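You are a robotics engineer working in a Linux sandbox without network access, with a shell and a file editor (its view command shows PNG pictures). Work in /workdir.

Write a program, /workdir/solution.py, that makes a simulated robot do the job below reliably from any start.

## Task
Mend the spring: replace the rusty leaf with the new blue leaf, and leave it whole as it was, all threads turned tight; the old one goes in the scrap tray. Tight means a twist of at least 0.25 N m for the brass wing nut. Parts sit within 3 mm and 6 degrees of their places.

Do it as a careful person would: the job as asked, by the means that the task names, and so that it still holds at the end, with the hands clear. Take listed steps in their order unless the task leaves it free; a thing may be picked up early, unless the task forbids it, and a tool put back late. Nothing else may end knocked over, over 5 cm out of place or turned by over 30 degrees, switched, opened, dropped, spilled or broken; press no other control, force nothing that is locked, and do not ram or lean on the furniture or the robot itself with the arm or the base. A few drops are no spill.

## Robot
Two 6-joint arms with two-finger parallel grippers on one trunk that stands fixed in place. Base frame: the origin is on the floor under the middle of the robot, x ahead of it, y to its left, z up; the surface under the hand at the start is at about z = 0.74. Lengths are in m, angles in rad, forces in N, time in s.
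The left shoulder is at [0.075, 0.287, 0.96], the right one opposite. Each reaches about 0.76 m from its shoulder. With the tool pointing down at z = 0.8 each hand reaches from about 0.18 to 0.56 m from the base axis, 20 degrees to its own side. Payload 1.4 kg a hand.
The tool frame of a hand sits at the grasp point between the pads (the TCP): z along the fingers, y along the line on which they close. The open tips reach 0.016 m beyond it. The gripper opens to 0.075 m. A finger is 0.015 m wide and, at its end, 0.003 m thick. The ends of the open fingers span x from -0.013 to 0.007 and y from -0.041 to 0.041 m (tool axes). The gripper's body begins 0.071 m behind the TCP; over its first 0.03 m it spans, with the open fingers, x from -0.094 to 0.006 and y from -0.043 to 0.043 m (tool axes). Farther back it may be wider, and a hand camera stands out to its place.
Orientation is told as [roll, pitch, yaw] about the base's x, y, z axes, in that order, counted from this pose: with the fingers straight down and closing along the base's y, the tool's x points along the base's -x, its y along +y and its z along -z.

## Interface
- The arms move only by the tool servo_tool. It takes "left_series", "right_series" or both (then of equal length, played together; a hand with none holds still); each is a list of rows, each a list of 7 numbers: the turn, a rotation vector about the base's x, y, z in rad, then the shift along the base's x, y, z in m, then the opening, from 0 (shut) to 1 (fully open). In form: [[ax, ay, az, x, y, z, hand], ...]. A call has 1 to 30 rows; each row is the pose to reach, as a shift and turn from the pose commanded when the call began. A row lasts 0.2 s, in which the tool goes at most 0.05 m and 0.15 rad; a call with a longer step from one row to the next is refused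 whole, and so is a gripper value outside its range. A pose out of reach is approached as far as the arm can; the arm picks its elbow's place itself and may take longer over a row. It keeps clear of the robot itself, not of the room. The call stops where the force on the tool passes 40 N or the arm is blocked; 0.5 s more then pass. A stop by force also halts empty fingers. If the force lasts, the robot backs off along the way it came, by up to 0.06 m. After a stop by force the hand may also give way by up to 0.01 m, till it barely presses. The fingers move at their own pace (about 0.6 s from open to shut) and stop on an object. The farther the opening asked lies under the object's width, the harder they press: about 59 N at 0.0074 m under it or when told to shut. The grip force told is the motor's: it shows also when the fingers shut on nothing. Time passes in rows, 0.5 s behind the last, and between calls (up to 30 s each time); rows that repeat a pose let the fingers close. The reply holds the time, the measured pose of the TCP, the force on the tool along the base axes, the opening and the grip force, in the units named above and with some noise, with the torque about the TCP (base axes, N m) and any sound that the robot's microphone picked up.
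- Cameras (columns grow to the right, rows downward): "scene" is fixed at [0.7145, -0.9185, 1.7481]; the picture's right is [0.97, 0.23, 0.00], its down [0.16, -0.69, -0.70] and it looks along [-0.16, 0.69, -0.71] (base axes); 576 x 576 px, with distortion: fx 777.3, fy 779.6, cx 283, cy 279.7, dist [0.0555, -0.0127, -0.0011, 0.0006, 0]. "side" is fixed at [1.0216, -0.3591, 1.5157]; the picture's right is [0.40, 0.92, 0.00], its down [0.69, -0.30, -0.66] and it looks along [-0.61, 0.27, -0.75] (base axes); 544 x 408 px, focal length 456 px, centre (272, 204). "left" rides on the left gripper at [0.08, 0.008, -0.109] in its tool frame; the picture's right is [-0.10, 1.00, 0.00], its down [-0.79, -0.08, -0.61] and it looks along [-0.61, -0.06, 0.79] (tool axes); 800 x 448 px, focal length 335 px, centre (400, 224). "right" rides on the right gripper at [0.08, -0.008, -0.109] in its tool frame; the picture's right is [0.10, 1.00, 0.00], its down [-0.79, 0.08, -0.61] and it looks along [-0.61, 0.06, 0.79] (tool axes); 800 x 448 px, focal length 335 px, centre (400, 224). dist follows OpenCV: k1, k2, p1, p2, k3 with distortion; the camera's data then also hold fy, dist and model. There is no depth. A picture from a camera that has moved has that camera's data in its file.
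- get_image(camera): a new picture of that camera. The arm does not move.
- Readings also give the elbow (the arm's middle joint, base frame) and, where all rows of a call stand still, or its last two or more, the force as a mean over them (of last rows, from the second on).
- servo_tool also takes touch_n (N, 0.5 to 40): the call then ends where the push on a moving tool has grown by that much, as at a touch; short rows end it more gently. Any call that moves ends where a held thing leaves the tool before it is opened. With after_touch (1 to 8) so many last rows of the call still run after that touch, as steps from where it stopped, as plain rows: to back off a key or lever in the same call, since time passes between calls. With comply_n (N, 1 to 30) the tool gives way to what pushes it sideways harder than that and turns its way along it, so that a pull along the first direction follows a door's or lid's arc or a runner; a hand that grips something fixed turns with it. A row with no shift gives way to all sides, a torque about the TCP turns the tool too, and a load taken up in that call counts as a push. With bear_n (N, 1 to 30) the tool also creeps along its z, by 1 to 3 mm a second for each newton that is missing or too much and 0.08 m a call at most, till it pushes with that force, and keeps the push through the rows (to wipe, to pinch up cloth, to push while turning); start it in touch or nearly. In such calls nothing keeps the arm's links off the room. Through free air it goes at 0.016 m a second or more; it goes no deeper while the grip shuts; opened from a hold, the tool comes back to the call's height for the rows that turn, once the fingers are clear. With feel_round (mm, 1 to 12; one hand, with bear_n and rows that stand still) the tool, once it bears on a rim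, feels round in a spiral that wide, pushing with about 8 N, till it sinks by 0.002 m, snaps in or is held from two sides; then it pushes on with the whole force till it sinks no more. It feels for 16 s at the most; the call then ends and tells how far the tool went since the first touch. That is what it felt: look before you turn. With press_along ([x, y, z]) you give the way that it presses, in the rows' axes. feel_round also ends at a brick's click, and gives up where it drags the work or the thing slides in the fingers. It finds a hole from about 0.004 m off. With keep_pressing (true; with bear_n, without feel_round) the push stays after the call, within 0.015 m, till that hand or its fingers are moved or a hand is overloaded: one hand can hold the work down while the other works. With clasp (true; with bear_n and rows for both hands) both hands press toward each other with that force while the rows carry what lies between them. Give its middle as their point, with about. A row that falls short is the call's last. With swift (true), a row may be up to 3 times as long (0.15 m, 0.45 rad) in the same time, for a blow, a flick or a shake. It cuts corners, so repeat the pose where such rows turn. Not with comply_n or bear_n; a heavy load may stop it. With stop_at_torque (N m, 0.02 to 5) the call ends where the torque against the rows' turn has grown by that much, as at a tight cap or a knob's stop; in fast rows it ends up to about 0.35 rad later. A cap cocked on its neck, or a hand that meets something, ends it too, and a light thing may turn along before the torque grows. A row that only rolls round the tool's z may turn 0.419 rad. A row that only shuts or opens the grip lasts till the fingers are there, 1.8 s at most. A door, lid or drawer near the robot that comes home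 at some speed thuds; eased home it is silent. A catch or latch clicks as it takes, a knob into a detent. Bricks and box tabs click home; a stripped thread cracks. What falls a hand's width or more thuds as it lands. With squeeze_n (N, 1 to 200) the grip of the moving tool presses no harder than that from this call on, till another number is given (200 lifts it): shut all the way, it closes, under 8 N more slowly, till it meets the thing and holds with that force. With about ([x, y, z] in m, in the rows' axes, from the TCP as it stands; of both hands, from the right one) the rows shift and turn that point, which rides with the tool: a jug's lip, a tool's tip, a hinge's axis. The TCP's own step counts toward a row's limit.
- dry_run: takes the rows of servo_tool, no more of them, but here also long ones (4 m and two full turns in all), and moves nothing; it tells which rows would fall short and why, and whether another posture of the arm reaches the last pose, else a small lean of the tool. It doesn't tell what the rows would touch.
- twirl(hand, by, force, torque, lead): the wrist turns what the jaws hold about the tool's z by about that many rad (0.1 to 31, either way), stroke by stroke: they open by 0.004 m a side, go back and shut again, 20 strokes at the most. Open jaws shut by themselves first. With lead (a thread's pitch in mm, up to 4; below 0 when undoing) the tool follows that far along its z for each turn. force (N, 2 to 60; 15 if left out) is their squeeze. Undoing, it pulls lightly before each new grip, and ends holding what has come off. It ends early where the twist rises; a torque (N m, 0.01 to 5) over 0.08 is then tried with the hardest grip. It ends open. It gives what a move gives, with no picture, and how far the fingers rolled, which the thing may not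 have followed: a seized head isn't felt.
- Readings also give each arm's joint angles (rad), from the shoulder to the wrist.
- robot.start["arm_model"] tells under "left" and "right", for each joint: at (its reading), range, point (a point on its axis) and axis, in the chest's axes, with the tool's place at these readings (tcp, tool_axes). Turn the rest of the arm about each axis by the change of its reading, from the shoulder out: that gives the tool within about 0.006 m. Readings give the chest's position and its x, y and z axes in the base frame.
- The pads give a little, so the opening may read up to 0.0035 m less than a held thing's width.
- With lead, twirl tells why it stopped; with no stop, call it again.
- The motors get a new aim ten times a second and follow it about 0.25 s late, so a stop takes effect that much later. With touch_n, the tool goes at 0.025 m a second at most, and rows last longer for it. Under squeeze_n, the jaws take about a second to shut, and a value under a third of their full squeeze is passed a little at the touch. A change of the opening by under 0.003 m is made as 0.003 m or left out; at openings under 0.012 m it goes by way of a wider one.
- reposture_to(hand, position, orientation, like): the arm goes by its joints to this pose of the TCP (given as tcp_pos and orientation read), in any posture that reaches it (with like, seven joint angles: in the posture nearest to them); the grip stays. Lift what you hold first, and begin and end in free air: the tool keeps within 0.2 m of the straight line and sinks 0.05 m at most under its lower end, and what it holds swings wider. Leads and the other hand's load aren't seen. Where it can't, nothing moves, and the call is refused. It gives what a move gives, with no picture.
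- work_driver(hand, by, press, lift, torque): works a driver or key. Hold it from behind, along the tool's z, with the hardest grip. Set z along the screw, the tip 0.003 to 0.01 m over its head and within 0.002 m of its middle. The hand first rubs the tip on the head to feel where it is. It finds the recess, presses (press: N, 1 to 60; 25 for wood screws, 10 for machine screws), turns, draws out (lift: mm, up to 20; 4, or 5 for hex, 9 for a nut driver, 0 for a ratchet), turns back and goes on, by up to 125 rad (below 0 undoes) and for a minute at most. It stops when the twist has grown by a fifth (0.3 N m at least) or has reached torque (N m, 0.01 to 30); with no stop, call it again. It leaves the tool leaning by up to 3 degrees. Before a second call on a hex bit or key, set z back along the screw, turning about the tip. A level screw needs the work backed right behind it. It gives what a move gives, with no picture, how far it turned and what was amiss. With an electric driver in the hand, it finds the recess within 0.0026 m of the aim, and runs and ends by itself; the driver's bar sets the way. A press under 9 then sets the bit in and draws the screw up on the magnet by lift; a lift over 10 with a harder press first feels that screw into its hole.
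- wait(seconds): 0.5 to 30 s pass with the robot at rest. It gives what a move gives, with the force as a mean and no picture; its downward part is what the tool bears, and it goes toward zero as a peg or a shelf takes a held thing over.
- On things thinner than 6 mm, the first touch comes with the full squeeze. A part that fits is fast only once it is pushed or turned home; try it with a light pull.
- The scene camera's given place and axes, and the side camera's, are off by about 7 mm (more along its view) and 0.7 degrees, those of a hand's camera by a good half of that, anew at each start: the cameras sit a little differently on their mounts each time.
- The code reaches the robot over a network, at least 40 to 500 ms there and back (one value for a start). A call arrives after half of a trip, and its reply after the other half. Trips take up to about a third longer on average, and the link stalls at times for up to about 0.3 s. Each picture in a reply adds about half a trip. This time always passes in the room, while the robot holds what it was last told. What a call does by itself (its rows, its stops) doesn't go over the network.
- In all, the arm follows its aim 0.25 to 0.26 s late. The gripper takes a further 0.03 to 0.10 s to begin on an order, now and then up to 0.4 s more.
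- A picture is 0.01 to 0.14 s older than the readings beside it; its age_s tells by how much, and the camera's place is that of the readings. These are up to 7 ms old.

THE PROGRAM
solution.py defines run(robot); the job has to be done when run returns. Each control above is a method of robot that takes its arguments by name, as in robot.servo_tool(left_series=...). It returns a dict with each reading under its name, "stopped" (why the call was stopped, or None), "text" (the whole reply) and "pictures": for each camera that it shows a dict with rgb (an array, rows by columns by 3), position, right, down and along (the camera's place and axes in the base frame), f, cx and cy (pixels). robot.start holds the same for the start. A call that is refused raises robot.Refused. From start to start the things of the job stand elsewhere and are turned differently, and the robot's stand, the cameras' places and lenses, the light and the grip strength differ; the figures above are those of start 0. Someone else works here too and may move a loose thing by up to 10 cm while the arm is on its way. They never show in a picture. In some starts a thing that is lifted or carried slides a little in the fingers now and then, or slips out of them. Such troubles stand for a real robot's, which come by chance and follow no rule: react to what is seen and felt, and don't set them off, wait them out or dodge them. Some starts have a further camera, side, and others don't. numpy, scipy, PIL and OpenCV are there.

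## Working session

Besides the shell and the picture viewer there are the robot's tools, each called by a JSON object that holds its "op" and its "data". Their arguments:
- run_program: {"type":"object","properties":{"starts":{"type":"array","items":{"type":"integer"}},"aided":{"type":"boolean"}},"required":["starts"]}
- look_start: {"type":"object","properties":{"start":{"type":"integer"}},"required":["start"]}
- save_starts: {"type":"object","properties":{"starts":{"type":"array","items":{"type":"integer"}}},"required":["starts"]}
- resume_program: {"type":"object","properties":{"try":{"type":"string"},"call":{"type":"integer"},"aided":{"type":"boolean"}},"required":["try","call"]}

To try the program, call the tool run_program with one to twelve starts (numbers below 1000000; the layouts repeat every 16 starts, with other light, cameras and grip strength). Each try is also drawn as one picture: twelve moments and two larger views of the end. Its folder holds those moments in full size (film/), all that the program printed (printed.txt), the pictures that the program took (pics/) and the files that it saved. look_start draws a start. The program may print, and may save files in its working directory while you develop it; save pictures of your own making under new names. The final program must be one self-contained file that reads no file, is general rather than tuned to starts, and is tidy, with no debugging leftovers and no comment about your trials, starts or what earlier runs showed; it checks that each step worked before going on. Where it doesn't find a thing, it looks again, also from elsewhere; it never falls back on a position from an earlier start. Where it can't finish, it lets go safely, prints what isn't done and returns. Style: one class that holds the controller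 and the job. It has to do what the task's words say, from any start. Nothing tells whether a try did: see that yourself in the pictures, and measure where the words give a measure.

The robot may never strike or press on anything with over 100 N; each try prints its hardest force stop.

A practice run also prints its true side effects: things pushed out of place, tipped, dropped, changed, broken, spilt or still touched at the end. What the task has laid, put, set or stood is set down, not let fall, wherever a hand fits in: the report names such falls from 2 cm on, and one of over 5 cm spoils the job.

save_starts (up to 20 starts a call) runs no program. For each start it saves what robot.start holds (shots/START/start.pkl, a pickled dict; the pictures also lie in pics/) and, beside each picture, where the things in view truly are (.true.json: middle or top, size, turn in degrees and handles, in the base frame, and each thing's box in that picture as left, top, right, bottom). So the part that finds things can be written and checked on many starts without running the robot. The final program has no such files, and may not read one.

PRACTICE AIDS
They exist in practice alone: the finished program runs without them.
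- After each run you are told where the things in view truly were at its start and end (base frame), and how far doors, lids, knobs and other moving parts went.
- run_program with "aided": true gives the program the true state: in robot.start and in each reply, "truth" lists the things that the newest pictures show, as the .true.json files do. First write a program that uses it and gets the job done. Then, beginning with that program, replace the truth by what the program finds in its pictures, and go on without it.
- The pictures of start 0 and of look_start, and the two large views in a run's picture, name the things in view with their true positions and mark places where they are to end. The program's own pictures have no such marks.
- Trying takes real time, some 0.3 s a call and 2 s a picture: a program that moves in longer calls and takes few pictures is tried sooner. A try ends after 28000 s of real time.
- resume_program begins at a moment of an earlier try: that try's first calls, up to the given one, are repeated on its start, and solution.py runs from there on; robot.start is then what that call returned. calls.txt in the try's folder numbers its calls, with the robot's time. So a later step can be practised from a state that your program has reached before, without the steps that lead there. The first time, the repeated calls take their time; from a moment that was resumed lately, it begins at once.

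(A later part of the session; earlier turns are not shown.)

View /workdir/view/scenes0.png

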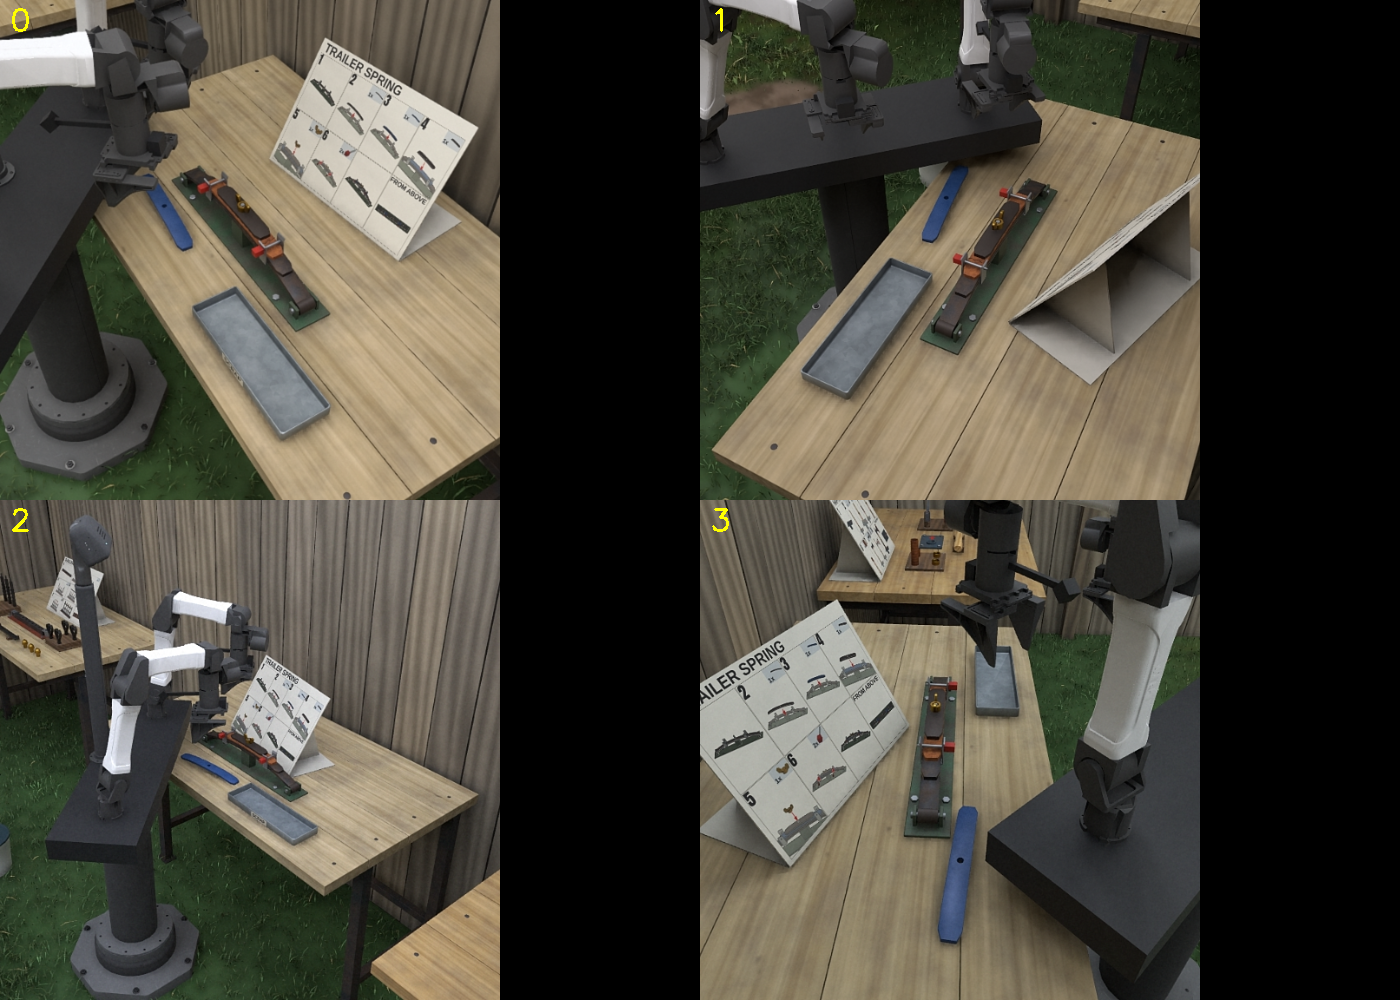

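View /workdir/view/scenes1.png

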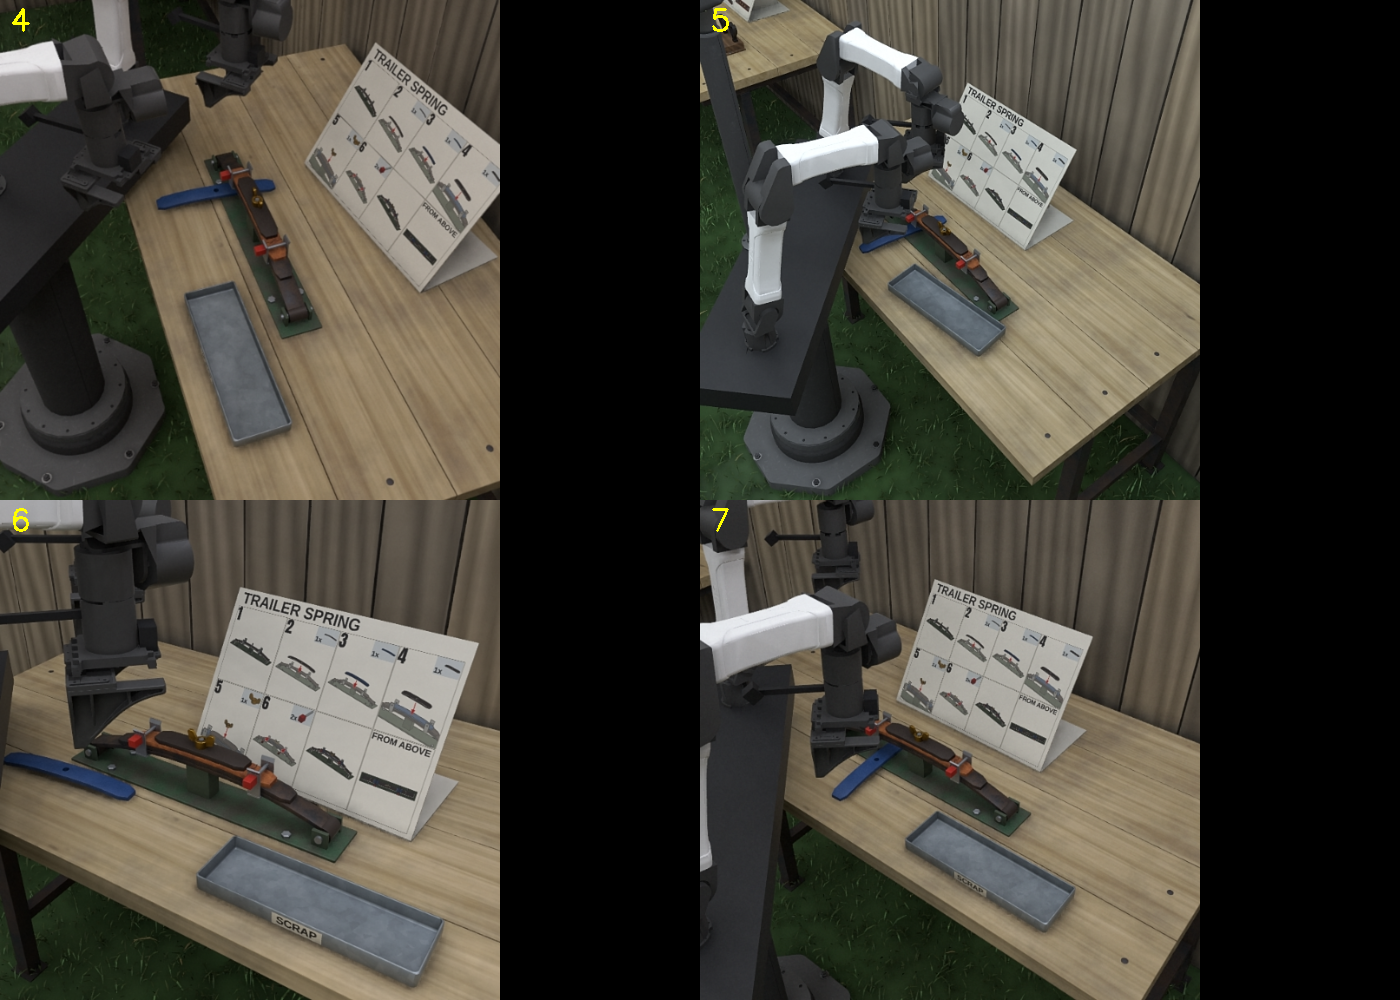

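View /workdir/view/scenes2.png

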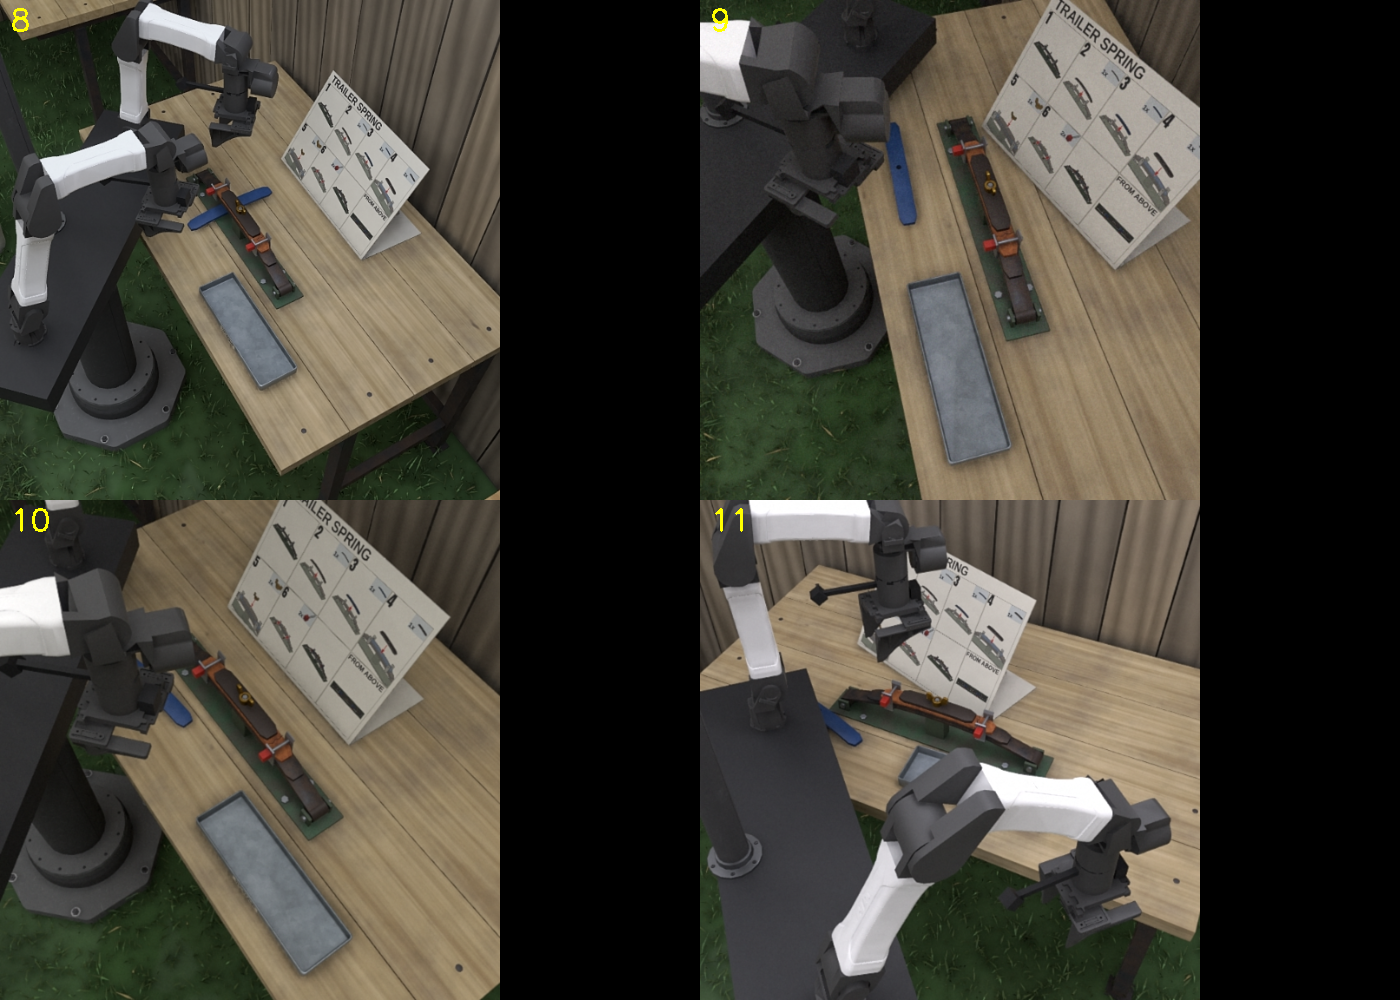

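View /workdir/view/scenes3.png

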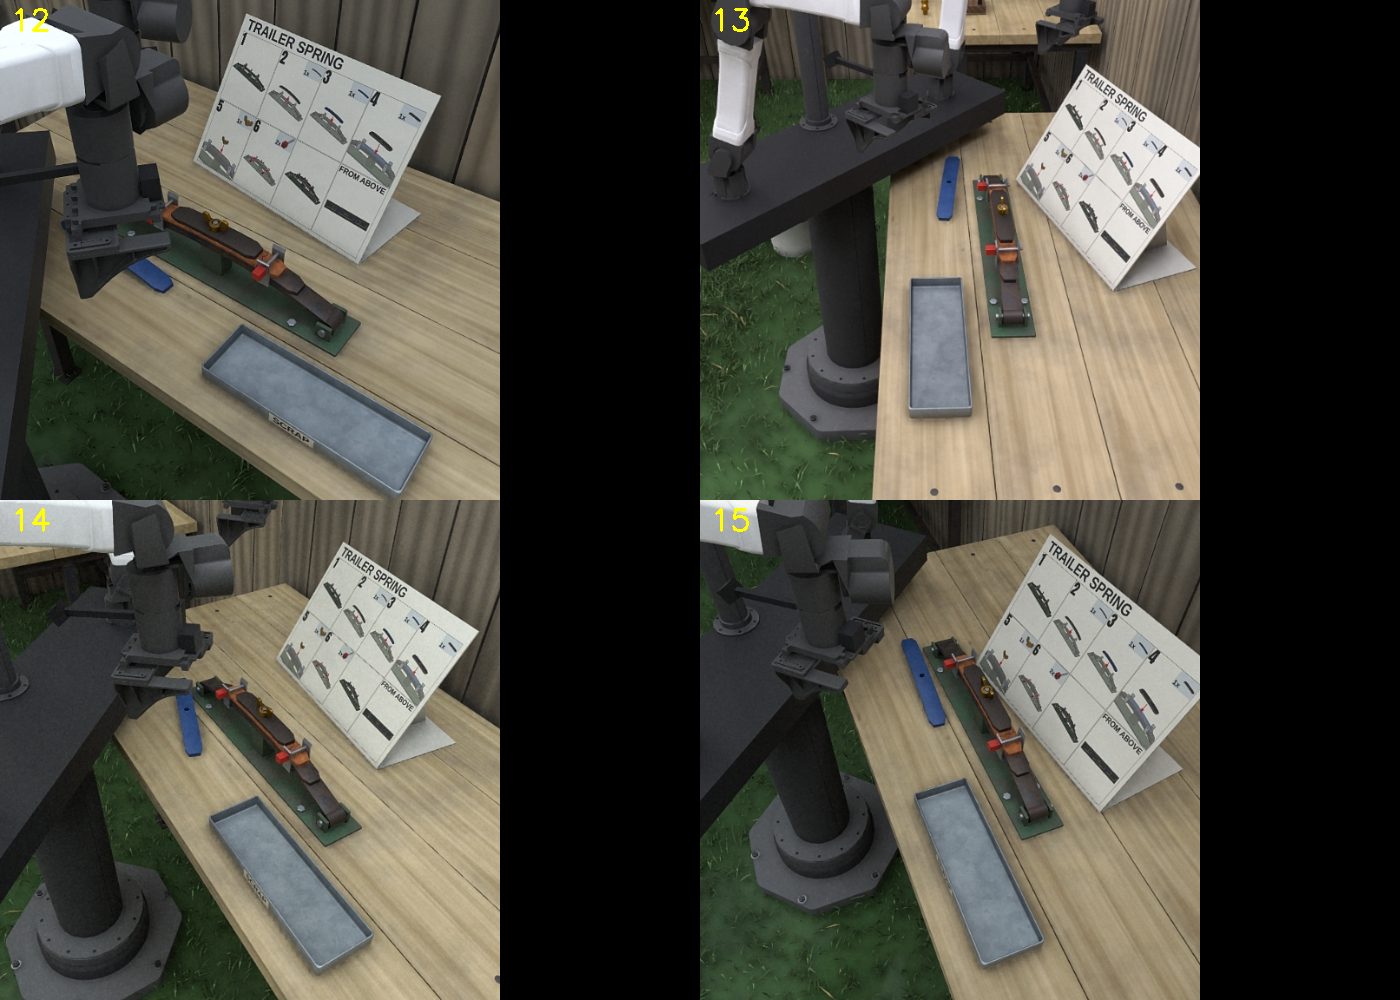

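```bash
cd /workdir; python3 -c "
import json,glob,pickle
for i in range(16):
    seen={}
    for f in sorted(glob.glob(f'shots/{i}/pics/*.true.json')):
        for t in json.load(open(f))['things']:
            seen[(t['name'],tuple(t.get('centre',t.get('top'))))]=t
    s=pickle.load(open(f'shots/{i}/start.pkl','rb'))
    print('---',i,s['left_tcp_pos'],s['right_tcp_pos'],s['chest position'])
    for k,t in sorted(seen.items()):
        if t['name']!='scrap': print('   ',t['name'],k[1],t['size'],t['yaw'],t.get('tilt'),t.get('foot_top_z'))
"
```

```text
--- 0 [0.2551, 0.0966, 1.0121] [0.3016, -0.1368, 1.0121] [0.0002, 0.0001, 0.96]
    blue leaf (0.281, 0.096, 0.749) [0.26, 0.035, 0.017] -50.0 0 [0.74, 0.757]
    brass wing nut (0.47, 0.046, 0.844) [0.049, 0.021, 0.025] -45.0 0 [0.832, 0.857]
    long black leaf (0.47, 0.046, 0.804) [0.33, 0.035, 0.025] -45.0 0 [0.791, 0.816]
    red clip pin (0.389, 0.118, 0.824) [0.014, 0.014, 0.07] -45.0 92 [0.816, 0.832]
    red clip pin (0.542, -0.035, 0.824) [0.014, 0.014, 0.07] -45.0 92 [0.816, 0.832]
    rusty leaf (0.47, 0.046, 0.815) [0.26, 0.035, 0.017] -45.0 0 [0.807, 0.824]
    scrap tray (0.566, -0.24, 0.752) [0.31, 0.1, 0.025] -45.0 0 [0.74, 0.765]
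    short black leaf (0.47, 0.046, 0.826) [0.17, 0.035, 0.011] -45.0 0 [0.821, 0.832]
--- 1 [0.2936, 0.2599, 1.0114] [0.2703, -0.0375, 1.0129] [-0.0001, 0.0002, 0.96]
    blue leaf (0.24, 0.177, 0.749) [0.26, 0.035, 0.017] -36.0 0 [0.74, 0.757]
    brass wing nut (0.435, 0.223, 0.844) [0.049, 0.021, 0.025] -45.0 0 [0.832, 0.857]
    leaflet (0.594, 0.416, 0.873) [0.42, 0.193, 0.265] -63.0 0 [0.74, 1.005]
    long black leaf (0.435, 0.223, 0.804) [0.33, 0.035, 0.025] -45.0 0 [0.791, 0.816]
    red clip pin (0.354, 0.294, 0.824) [0.014, 0.014, 0.07] -45.0 92 [0.816, 0.832]
    red clip pin (0.507, 0.142, 0.824) [0.014, 0.014, 0.07] -45.0 92 [0.816, 0.832]
    rusty leaf (0.435, 0.223, 0.815) [0.26, 0.035, 0.017] -45.0 0 [0.807, 0.824]
    scrap tray (0.53, -0.064, 0.752) [0.31, 0.1, 0.025] -45.0 0 [0.74, 0.765]
    short black leaf (0.435, 0.223, 0.826) [0.17, 0.035, 0.011] -45.0 0 [0.821, 0.832]
--- 2 [0.3114, 0.2449, 1.0118] [0.2621, -0.0801, 1.0127] [0.0, 0.0001, 0.9599]
    blue leaf (0.267, 0.146, 0.749) [0.26, 0.035, 0.017] -37.0 0 [0.74, 0.757]
    brass wing nut (0.399, 0.188, 0.844) [0.049, 0.021, 0.025] -45.0 0 [0.832, 0.857]
    leaflet (0.5, 0.343, 0.873) [0.42, 0.193, 0.265] -56.0 0 [0.74, 1.005]
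    long black leaf (0.399, 0.188, 0.804) [0.33, 0.035, 0.025] -45.0 0 [0.791, 0.816]
    red clip pin (0.318, 0.259, 0.824) [0.014, 0.014, 0.07] -45.0 92 [0.816, 0.832]
    red clip pin (0.471, 0.107, 0.824) [0.014, 0.014, 0.07] -45.0 92 [0.816, 0.832]
    rusty leaf (0.399, 0.188, 0.815) [0.26, 0.035, 0.017] -45.0 0 [0.807, 0.824]
    scrap tray (0.495, -0.099, 0.752) [0.31, 0.1, 0.025] -45.0 0 [0.74, 0.765]
    short black leaf (0.399, 0.188, 0.826) [0.17, 0.035, 0.011] -45.0 0 [0.821, 0.832]
--- 3 [0.2959, 0.2619, 1.0323] [0.3987, -0.3032, 0.8847] [-0.0, -0.0, 0.9601]
    blue leaf (0.209, 0.439, 0.749) [0.26, 0.035, 0.017] -51.0 0 [0.74, 0.757]
    brass wing nut (0.47, 0.258, 0.844) [0.049, 0.021, 0.025] -45.0 0 [0.832, 0.857]
    leaflet (0.561, 0.487, 0.873) [0.42, 0.193, 0.265] -66.0 0 [0.74, 1.005]
    long black leaf (0.47, 0.258, 0.804) [0.33, 0.035, 0.025] -45.0 0 [0.791, 0.816]
    red clip pin (0.389, 0.33, 0.824) [0.014, 0.014, 0.07] -45.0 92 [0.816, 0.832]
    red clip pin (0.542, 0.177, 0.824) [0.014, 0.014, 0.07] -45.0 92 [0.816, 0.832]
    rusty leaf (0.47, 0.258, 0.815) [0.26, 0.035, 0.017] -45.0 0 [0.807, 0.824]
    scrap tray (0.566, -0.028, 0.752) [0.31, 0.1, 0.025] -45.0 0 [0.74, 0.765]
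    short black leaf (0.47, 0.258, 0.826) [0.17, 0.035, 0.011] -45.0 0 [0.821, 0.832]
--- 4 [0.3142, 0.2999, 1.0122] [0.269, -0.0323, 1.0122] [-0.0001, -0.0001, 0.9599]
    blue leaf (0.305, 0.289, 0.749) [0.26, 0.035, 0.017] -139.0 0 [0.74, 0.757]
    brass wing nut (0.435, 0.223, 0.844) [0.049, 0.021, 0.025] -45.0 0 [0.832, 0.857]
    leaflet (0.662, 0.426, 0.873) [0.42, 0.193, 0.265] -35.0 0 [0.74, 1.005]
    long black leaf (0.435, 0.223, 0.804) [0.33, 0.035, 0.025] -45.0 0 [0.791, 0.816]
    red clip pin (0.354, 0.294, 0.824) [0.014, 0.014, 0.07] -45.0 92 [0.816, 0.832]
    red clip pin (0.507, 0.142, 0.824) [0.014, 0.014, 0.07] -45.0 92 [0.816, 0.832]
    rusty leaf (0.435, 0.223, 0.815) [0.26, 0.035, 0.017] -45.0 0 [0.807, 0.824]
    scrap tray (0.53, -0.064, 0.752) [0.31, 0.1, 0.025] -45.0 0 [0.74, 0.765]
    short black leaf (0.435, 0.223, 0.826) [0.17, 0.035, 0.011] -45.0 0 [0.821, 0.832]
--- 5 [0.3023, 0.1386, 1.0131] [0.2622, -0.0775, 1.0125] [-0.0001, 0.0002, 0.96]
    blue leaf (0.277, 0.191, 0.749) [0.26, 0.035, 0.017] 37.0 0 [0.74, 0.757]
    brass wing nut (0.399, 0.117, 0.844) [0.049, 0.021, 0.025] -45.0 0 [0.832, 0.857]
    leaflet (0.524, 0.386, 0.873) [0.42, 0.193, 0.265] -43.0 0 [0.74, 1.005]
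    long black leaf (0.399, 0.117, 0.804) [0.33, 0.035, 0.025] -45.0 0 [0.791, 0.816]
    red clip pin (0.318, 0.189, 0.824) [0.014, 0.014, 0.07] -45.0 92 [0.816, 0.832]
    red clip pin (0.471, 0.036, 0.824) [0.014, 0.014, 0.07] -45.0 92 [0.816, 0.832]
    rusty leaf (0.399, 0.117, 0.815) [0.26, 0.035, 0.017] -45.0 0 [0.807, 0.824]
    scrap tray (0.426, -0.066, 0.752) [0.31, 0.1, 0.025] 144.0 0 [0.74, 0.765]
    short black leaf (0.399, 0.117, 0.826) [0.17, 0.035, 0.011] -45.0 0 [0.821, 0.832]
--- 6 [0.3081, 0.1309, 1.0131] [0.2976, -0.1489, 1.0124] [-0.0001, -0.0002, 0.96]
    blue leaf (0.255, 0.145, 0.749) [0.26, 0.035, 0.017] -39.0 0 [0.74, 0.757]
    brass wing nut (0.47, 0.046, 0.844) [0.049, 0.021, 0.025] -45.0 0 [0.832, 0.857]
    leaflet (0.681, 0.077, 0.873) [0.42, 0.193, 0.265] -49.0 0 [0.74, 1.005]
    long black leaf (0.47, 0.046, 0.804) [0.33, 0.035, 0.025] -45.0 0 [0.791, 0.816]
    red clip pin (0.389, 0.118, 0.824) [0.014, 0.014, 0.07] -45.0 92 [0.816, 0.832]
    red clip pin (0.542, -0.035, 0.824) [0.014, 0.014, 0.07] -45.0 92 [0.816, 0.832]
    rusty leaf (0.47, 0.046, 0.815) [0.26, 0.035, 0.017] -45.0 0 [0.807, 0.824]
    scrap tray (0.566, -0.24, 0.752) [0.31, 0.1, 0.025] -45.0 0 [0.74, 0.765]
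    short black leaf (0.47, 0.046, 0.826) [0.17, 0.035, 0.011] -45.0 0 [0.821, 0.832]
--- 7 [0.2414, 0.4857, 1.0113] [0.2586, -0.0876, 1.0124] [-0.0001, -0.0001, 0.96]
    blue leaf (0.343, 0.187, 0.749) [0.26, 0.035, 0.017] -132.0 0 [0.74, 0.757]
    brass wing nut (0.435, 0.152, 0.844) [0.049, 0.021, 0.025] -45.0 0 [0.832, 0.857]
    leaflet (0.613, 0.339, 0.873) [0.42, 0.193, 0.265] -46.0 0 [0.74, 1.005]
    long black leaf (0.435, 0.152, 0.804) [0.33, 0.035, 0.025] -45.0 0 [0.791, 0.816]
    red clip pin (0.354, 0.224, 0.824) [0.014, 0.014, 0.07] -45.0 92 [0.816, 0.832]
    red clip pin (0.507, 0.071, 0.824) [0.014, 0.014, 0.07] -45.0 92 [0.816, 0.832]
    rusty leaf (0.435, 0.152, 0.815) [0.26, 0.035, 0.017] -45.0 0 [0.807, 0.824]
    scrap tray (0.53, -0.134, 0.752) [0.31, 0.1, 0.025] -45.0 0 [0.74, 0.765]
    short black leaf (0.435, 0.152, 0.826) [0.17, 0.035, 0.011] -45.0 0 [0.821, 0.832]
--- 8 [0.3212, 0.2726, 1.0122] [0.2686, -0.0423, 1.0123] [-0.0001, -0.0001, 0.96]
    blue leaf (0.348, 0.264, 0.749) [0.26, 0.035, 0.017] -133.0 0 [0.74, 0.757]
    brass wing nut (0.4, 0.187, 0.844) [0.049, 0.021, 0.025] -45.0 0 [0.832, 0.857]
    leaflet (0.651, 0.402, 0.873) [0.42, 0.193, 0.265] -46.0 0 [0.74, 1.005]
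    long black leaf (0.4, 0.187, 0.804) [0.33, 0.035, 0.025] -45.0 0 [0.791, 0.816]
    red clip pin (0.318, 0.259, 0.824) [0.014, 0.014, 0.07] -45.0 92 [0.816, 0.832]
    red clip pin (0.471, 0.106, 0.824) [0.014, 0.014, 0.07] -45.0 92 [0.816, 0.832]
    rusty leaf (0.4, 0.187, 0.815) [0.26, 0.035, 0.017] -45.0 0 [0.807, 0.824]
    scrap tray (0.495, -0.099, 0.752) [0.31, 0.1, 0.025] -45.0 0 [0.74, 0.765]
    short black leaf (0.4, 0.187, 0.826) [0.17, 0.035, 0.011] -45.0 0 [0.821, 0.832]
--- 9 [0.2545, 0.4696, 1.0298] [0.3045, -0.1335, 1.0125] [0.0, 0.0001, 0.9601]
    blue leaf (0.263, 0.12, 0.749) [0.26, 0.035, 0.017] -48.0 0 [0.74, 0.757]
    brass wing nut (0.47, 0.117, 0.844) [0.049, 0.021, 0.025] -45.0 0 [0.832, 0.857]
    leaflet (0.581, 0.308, 0.873) [0.42, 0.193, 0.265] -25.0 0 [0.74, 1.005]
    long black leaf (0.47, 0.117, 0.804) [0.33, 0.035, 0.025] -45.0 0 [0.791, 0.816]
    red clip pin (0.389, 0.188, 0.824) [0.014, 0.014, 0.07] -45.0 92 [0.816, 0.832]
    red clip pin (0.542, 0.036, 0.824) [0.014, 0.014, 0.07] -45.0 92 [0.816, 0.832]
    rusty leaf (0.47, 0.117, 0.815) [0.26, 0.035, 0.017] -45.0 0 [0.807, 0.824]
    scrap tray (0.566, -0.17, 0.752) [0.31, 0.1, 0.025] -45.0 0 [0.74, 0.765]
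    short black leaf (0.47, 0.117, 0.826) [0.17, 0.035, 0.011] -45.0 0 [0.821, 0.832]
--- 10 [0.2765, 0.4431, 1.009] [0.3009, -0.1515, 1.0153] [0.0002, -0.0001, 0.9599]
    blue leaf (0.259, 0.111, 0.749) [0.26, 0.035, 0.017] -38.0 0 [0.74, 0.757]
    brass wing nut (0.47, 0.046, 0.844) [0.049, 0.021, 0.025] -45.0 0 [0.832, 0.857]
    leaflet (0.594, 0.259, 0.873) [0.42, 0.193, 0.265] -45.0 0 [0.74, 1.005]
    long black leaf (0.47, 0.046, 0.804) [0.33, 0.035, 0.025] -45.0 0 [0.791, 0.816]
    red clip pin (0.389, 0.118, 0.824) [0.014, 0.014, 0.07] -45.0 92 [0.816, 0.832]
    red clip pin (0.542, -0.035, 0.824) [0.014, 0.014, 0.07] -45.0 92 [0.816, 0.832]
    rusty leaf (0.47, 0.046, 0.815) [0.26, 0.035, 0.017] -45.0 0 [0.807, 0.824]
    scrap tray (0.566, -0.24, 0.752) [0.31, 0.1, 0.025] -45.0 0 [0.74, 0.765]
    short black leaf (0.47, 0.046, 0.826) [0.17, 0.035, 0.011] -45.0 0 [0.821, 0.832]
--- 11 [0.2815, 0.2752, 1.0118] [0.3965, -0.2979, 0.8846] [0.0, 0.0002, 0.9601]
    blue leaf (0.169, 0.404, 0.749) [0.26, 0.035, 0.017] -62.0 0 [0.74, 0.757]
    brass wing nut (0.4, 0.258, 0.844) [0.049, 0.021, 0.025] -45.0 0 [0.832, 0.857]
    leaflet (0.491, 0.47, 0.873) [0.42, 0.193, 0.265] -65.0 0 [0.74, 1.005]
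    long black leaf (0.4, 0.258, 0.804) [0.33, 0.035, 0.025] -45.0 0 [0.791, 0.816]
    red clip pin (0.318, 0.33, 0.824) [0.014, 0.014, 0.07] -45.0 92 [0.816, 0.832]
    red clip pin (0.471, 0.177, 0.824) [0.014, 0.014, 0.07] -45.0 92 [0.816, 0.832]
    rusty leaf (0.4, 0.258, 0.815) [0.26, 0.035, 0.017] -45.0 0 [0.807, 0.824]
    scrap tray (0.422, 0.081, 0.752) [0.31, 0.1, 0.025] -43.0 0 [0.74, 0.765]
    short black leaf (0.4, 0.258, 0.826) [0.17, 0.035, 0.011] -45.0 0 [0.821, 0.832]
--- 12 [0.2794, 0.1806, 1.0122] [0.2622, -0.0741, 1.0125] [0.0, -0.0, 0.96]
    blue leaf (0.264, 0.213, 0.749) [0.26, 0.035, 0.017] -48.0 0 [0.74, 0.757]
    brass wing nut (0.435, 0.152, 0.844) [0.049, 0.021, 0.025] -45.0 0 [0.832, 0.857]
    leaflet (0.626, 0.35, 0.873) [0.42, 0.193, 0.265] -53.0 0 [0.74, 1.005]
    long black leaf (0.435, 0.152, 0.804) [0.33, 0.035, 0.025] -45.0 0 [0.791, 0.816]
    red clip pin (0.354, 0.224, 0.824) [0.014, 0.014, 0.07] -45.0 92 [0.816, 0.832]
    red clip pin (0.507, 0.071, 0.824) [0.014, 0.014, 0.07] -45.0 92 [0.816, 0.832]
    rusty leaf (0.435, 0.152, 0.815) [0.26, 0.035, 0.017] -45.0 0 [0.807, 0.824]
    scrap tray (0.53, -0.134, 0.752) [0.31, 0.1, 0.025] -45.0 0 [0.74, 0.765]
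    short black leaf (0.435, 0.152, 0.826) [0.17, 0.035, 0.011] -45.0 0 [0.821, 0.832]
--- 13 [0.2767, 0.4425, 1.011] [0.307, -0.1303, 1.0124] [-0.0001, -0.0001, 0.96]
    blue leaf (0.24, 0.139, 0.749) [0.26, 0.035, 0.017] -52.0 0 [0.74, 0.757]
    brass wing nut (0.47, 0.046, 0.844) [0.049, 0.021, 0.025] -45.0 0 [0.832, 0.857]
    leaflet (0.565, 0.268, 0.873) [0.42, 0.193, 0.265] -25.0 0 [0.74, 1.005]
    long black leaf (0.47, 0.046, 0.804) [0.33, 0.035, 0.025] -45.0 0 [0.791, 0.816]
    red clip pin (0.389, 0.118, 0.824) [0.014, 0.014, 0.07] -45.0 92 [0.816, 0.832]
    red clip pin (0.542, -0.035, 0.824) [0.014, 0.014, 0.07] -45.0 92 [0.816, 0.832]
    rusty leaf (0.47, 0.046, 0.815) [0.26, 0.035, 0.017] -45.0 0 [0.807, 0.824]
    scrap tray (0.566, -0.24, 0.752) [0.31, 0.1, 0.025] -45.0 0 [0.74, 0.765]
    short black leaf (0.47, 0.046, 0.826) [0.17, 0.035, 0.011] -45.0 0 [0.821, 0.832]
--- 14 [0.2662, 0.4553, 1.0107] [0.3002, -0.1468, 1.012] [0.0, 0.0, 0.96]
    blue leaf (0.255, 0.15, 0.749) [0.26, 0.035, 0.017] -65.0 1 [0.74, 0.758]
    brass wing nut (0.435, 0.081, 0.844) [0.049, 0.021, 0.025] -45.0 0 [0.832, 0.857]
    leaflet (0.602, 0.306, 0.873) [0.42, 0.193, 0.265] -51.0 0 [0.74, 1.005]
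    long black leaf (0.435, 0.081, 0.804) [0.33, 0.035, 0.025] -45.0 0 [0.791, 0.816]
    red clip pin (0.354, 0.153, 0.824) [0.014, 0.014, 0.07] -45.0 92 [0.816, 0.832]
    red clip pin (0.507, 0.0, 0.824) [0.014, 0.014, 0.07] -45.0 92 [0.816, 0.832]
    rusty leaf (0.435, 0.081, 0.815) [0.26, 0.035, 0.017] -45.0 0 [0.807, 0.824]
    scrap tray (0.53, -0.205, 0.752) [0.31, 0.1, 0.025] -45.0 0 [0.74, 0.765]
    short black leaf (0.435, 0.081, 0.826) [0.17, 0.035, 0.011] -45.0 0 [0.821, 0.832]
--- 15 [0.2754, 0.4419, 1.0099] [0.2794, -0.1829, 1.0125] [-0.0001, -0.0, 0.96]
    blue leaf (0.305, 0.108, 0.749) [0.26, 0.035, 0.017] -49.0 0 [0.74, 0.757]
    brass wing nut (0.47, 0.046, 0.844) [0.049, 0.021, 0.025] -45.0 0 [0.832, 0.857]
    long black leaf (0.47, 0.046, 0.804) [0.33, 0.035, 0.025] -45.0 0 [0.791, 0.816]
    red clip pin (0.389, 0.118, 0.824) [0.014, 0.014, 0.07] -45.0 92 [0.816, 0.832]
    red clip pin (0.542, -0.035, 0.824) [0.014, 0.014, 0.07] -45.0 92 [0.816, 0.832]
    rusty leaf (0.47, 0.046, 0.815) [0.26, 0.035, 0.017] -45.0 0 [0.807, 0.824]
    scrap tray (0.566, -0.24, 0.752) [0.31, 0.1, 0.025] -45.0 0 [0.74, 0.765]
    short black leaf (0.47, 0.046, 0.826) [0.17, 0.035, 0.011] -45.0 0 [0.821, 0.832]
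```

```bash
cd /workdir; python3 -c "
import cv2,numpy as np
a=cv2.imread('shots/6/pics/000_scene.png')
cv2.imwrite('view/a.png',cv2.resize(a[220:430,60:430],None,fx=4,fy=4,interpolation=cv2.INTER_CUBIC))
cv2.imwrite('view/b.png',cv2.resize(a[90:400,220:560],None,fx=3.5,fy=3.5,interpolation=cv2.INTER_CUBIC))
ims=[cv2.imread(f'shots/{i}/pics/000_{c}.png') for i,c in [(0,'left'),(1,'left'),(4,'left'),(8,'left')]]
cv2.imwrite('view/c.png',np.vstack([np.hstack(ims[:2]),np.hstack(ims[2:])]))
"
```

```text
(no output)
```

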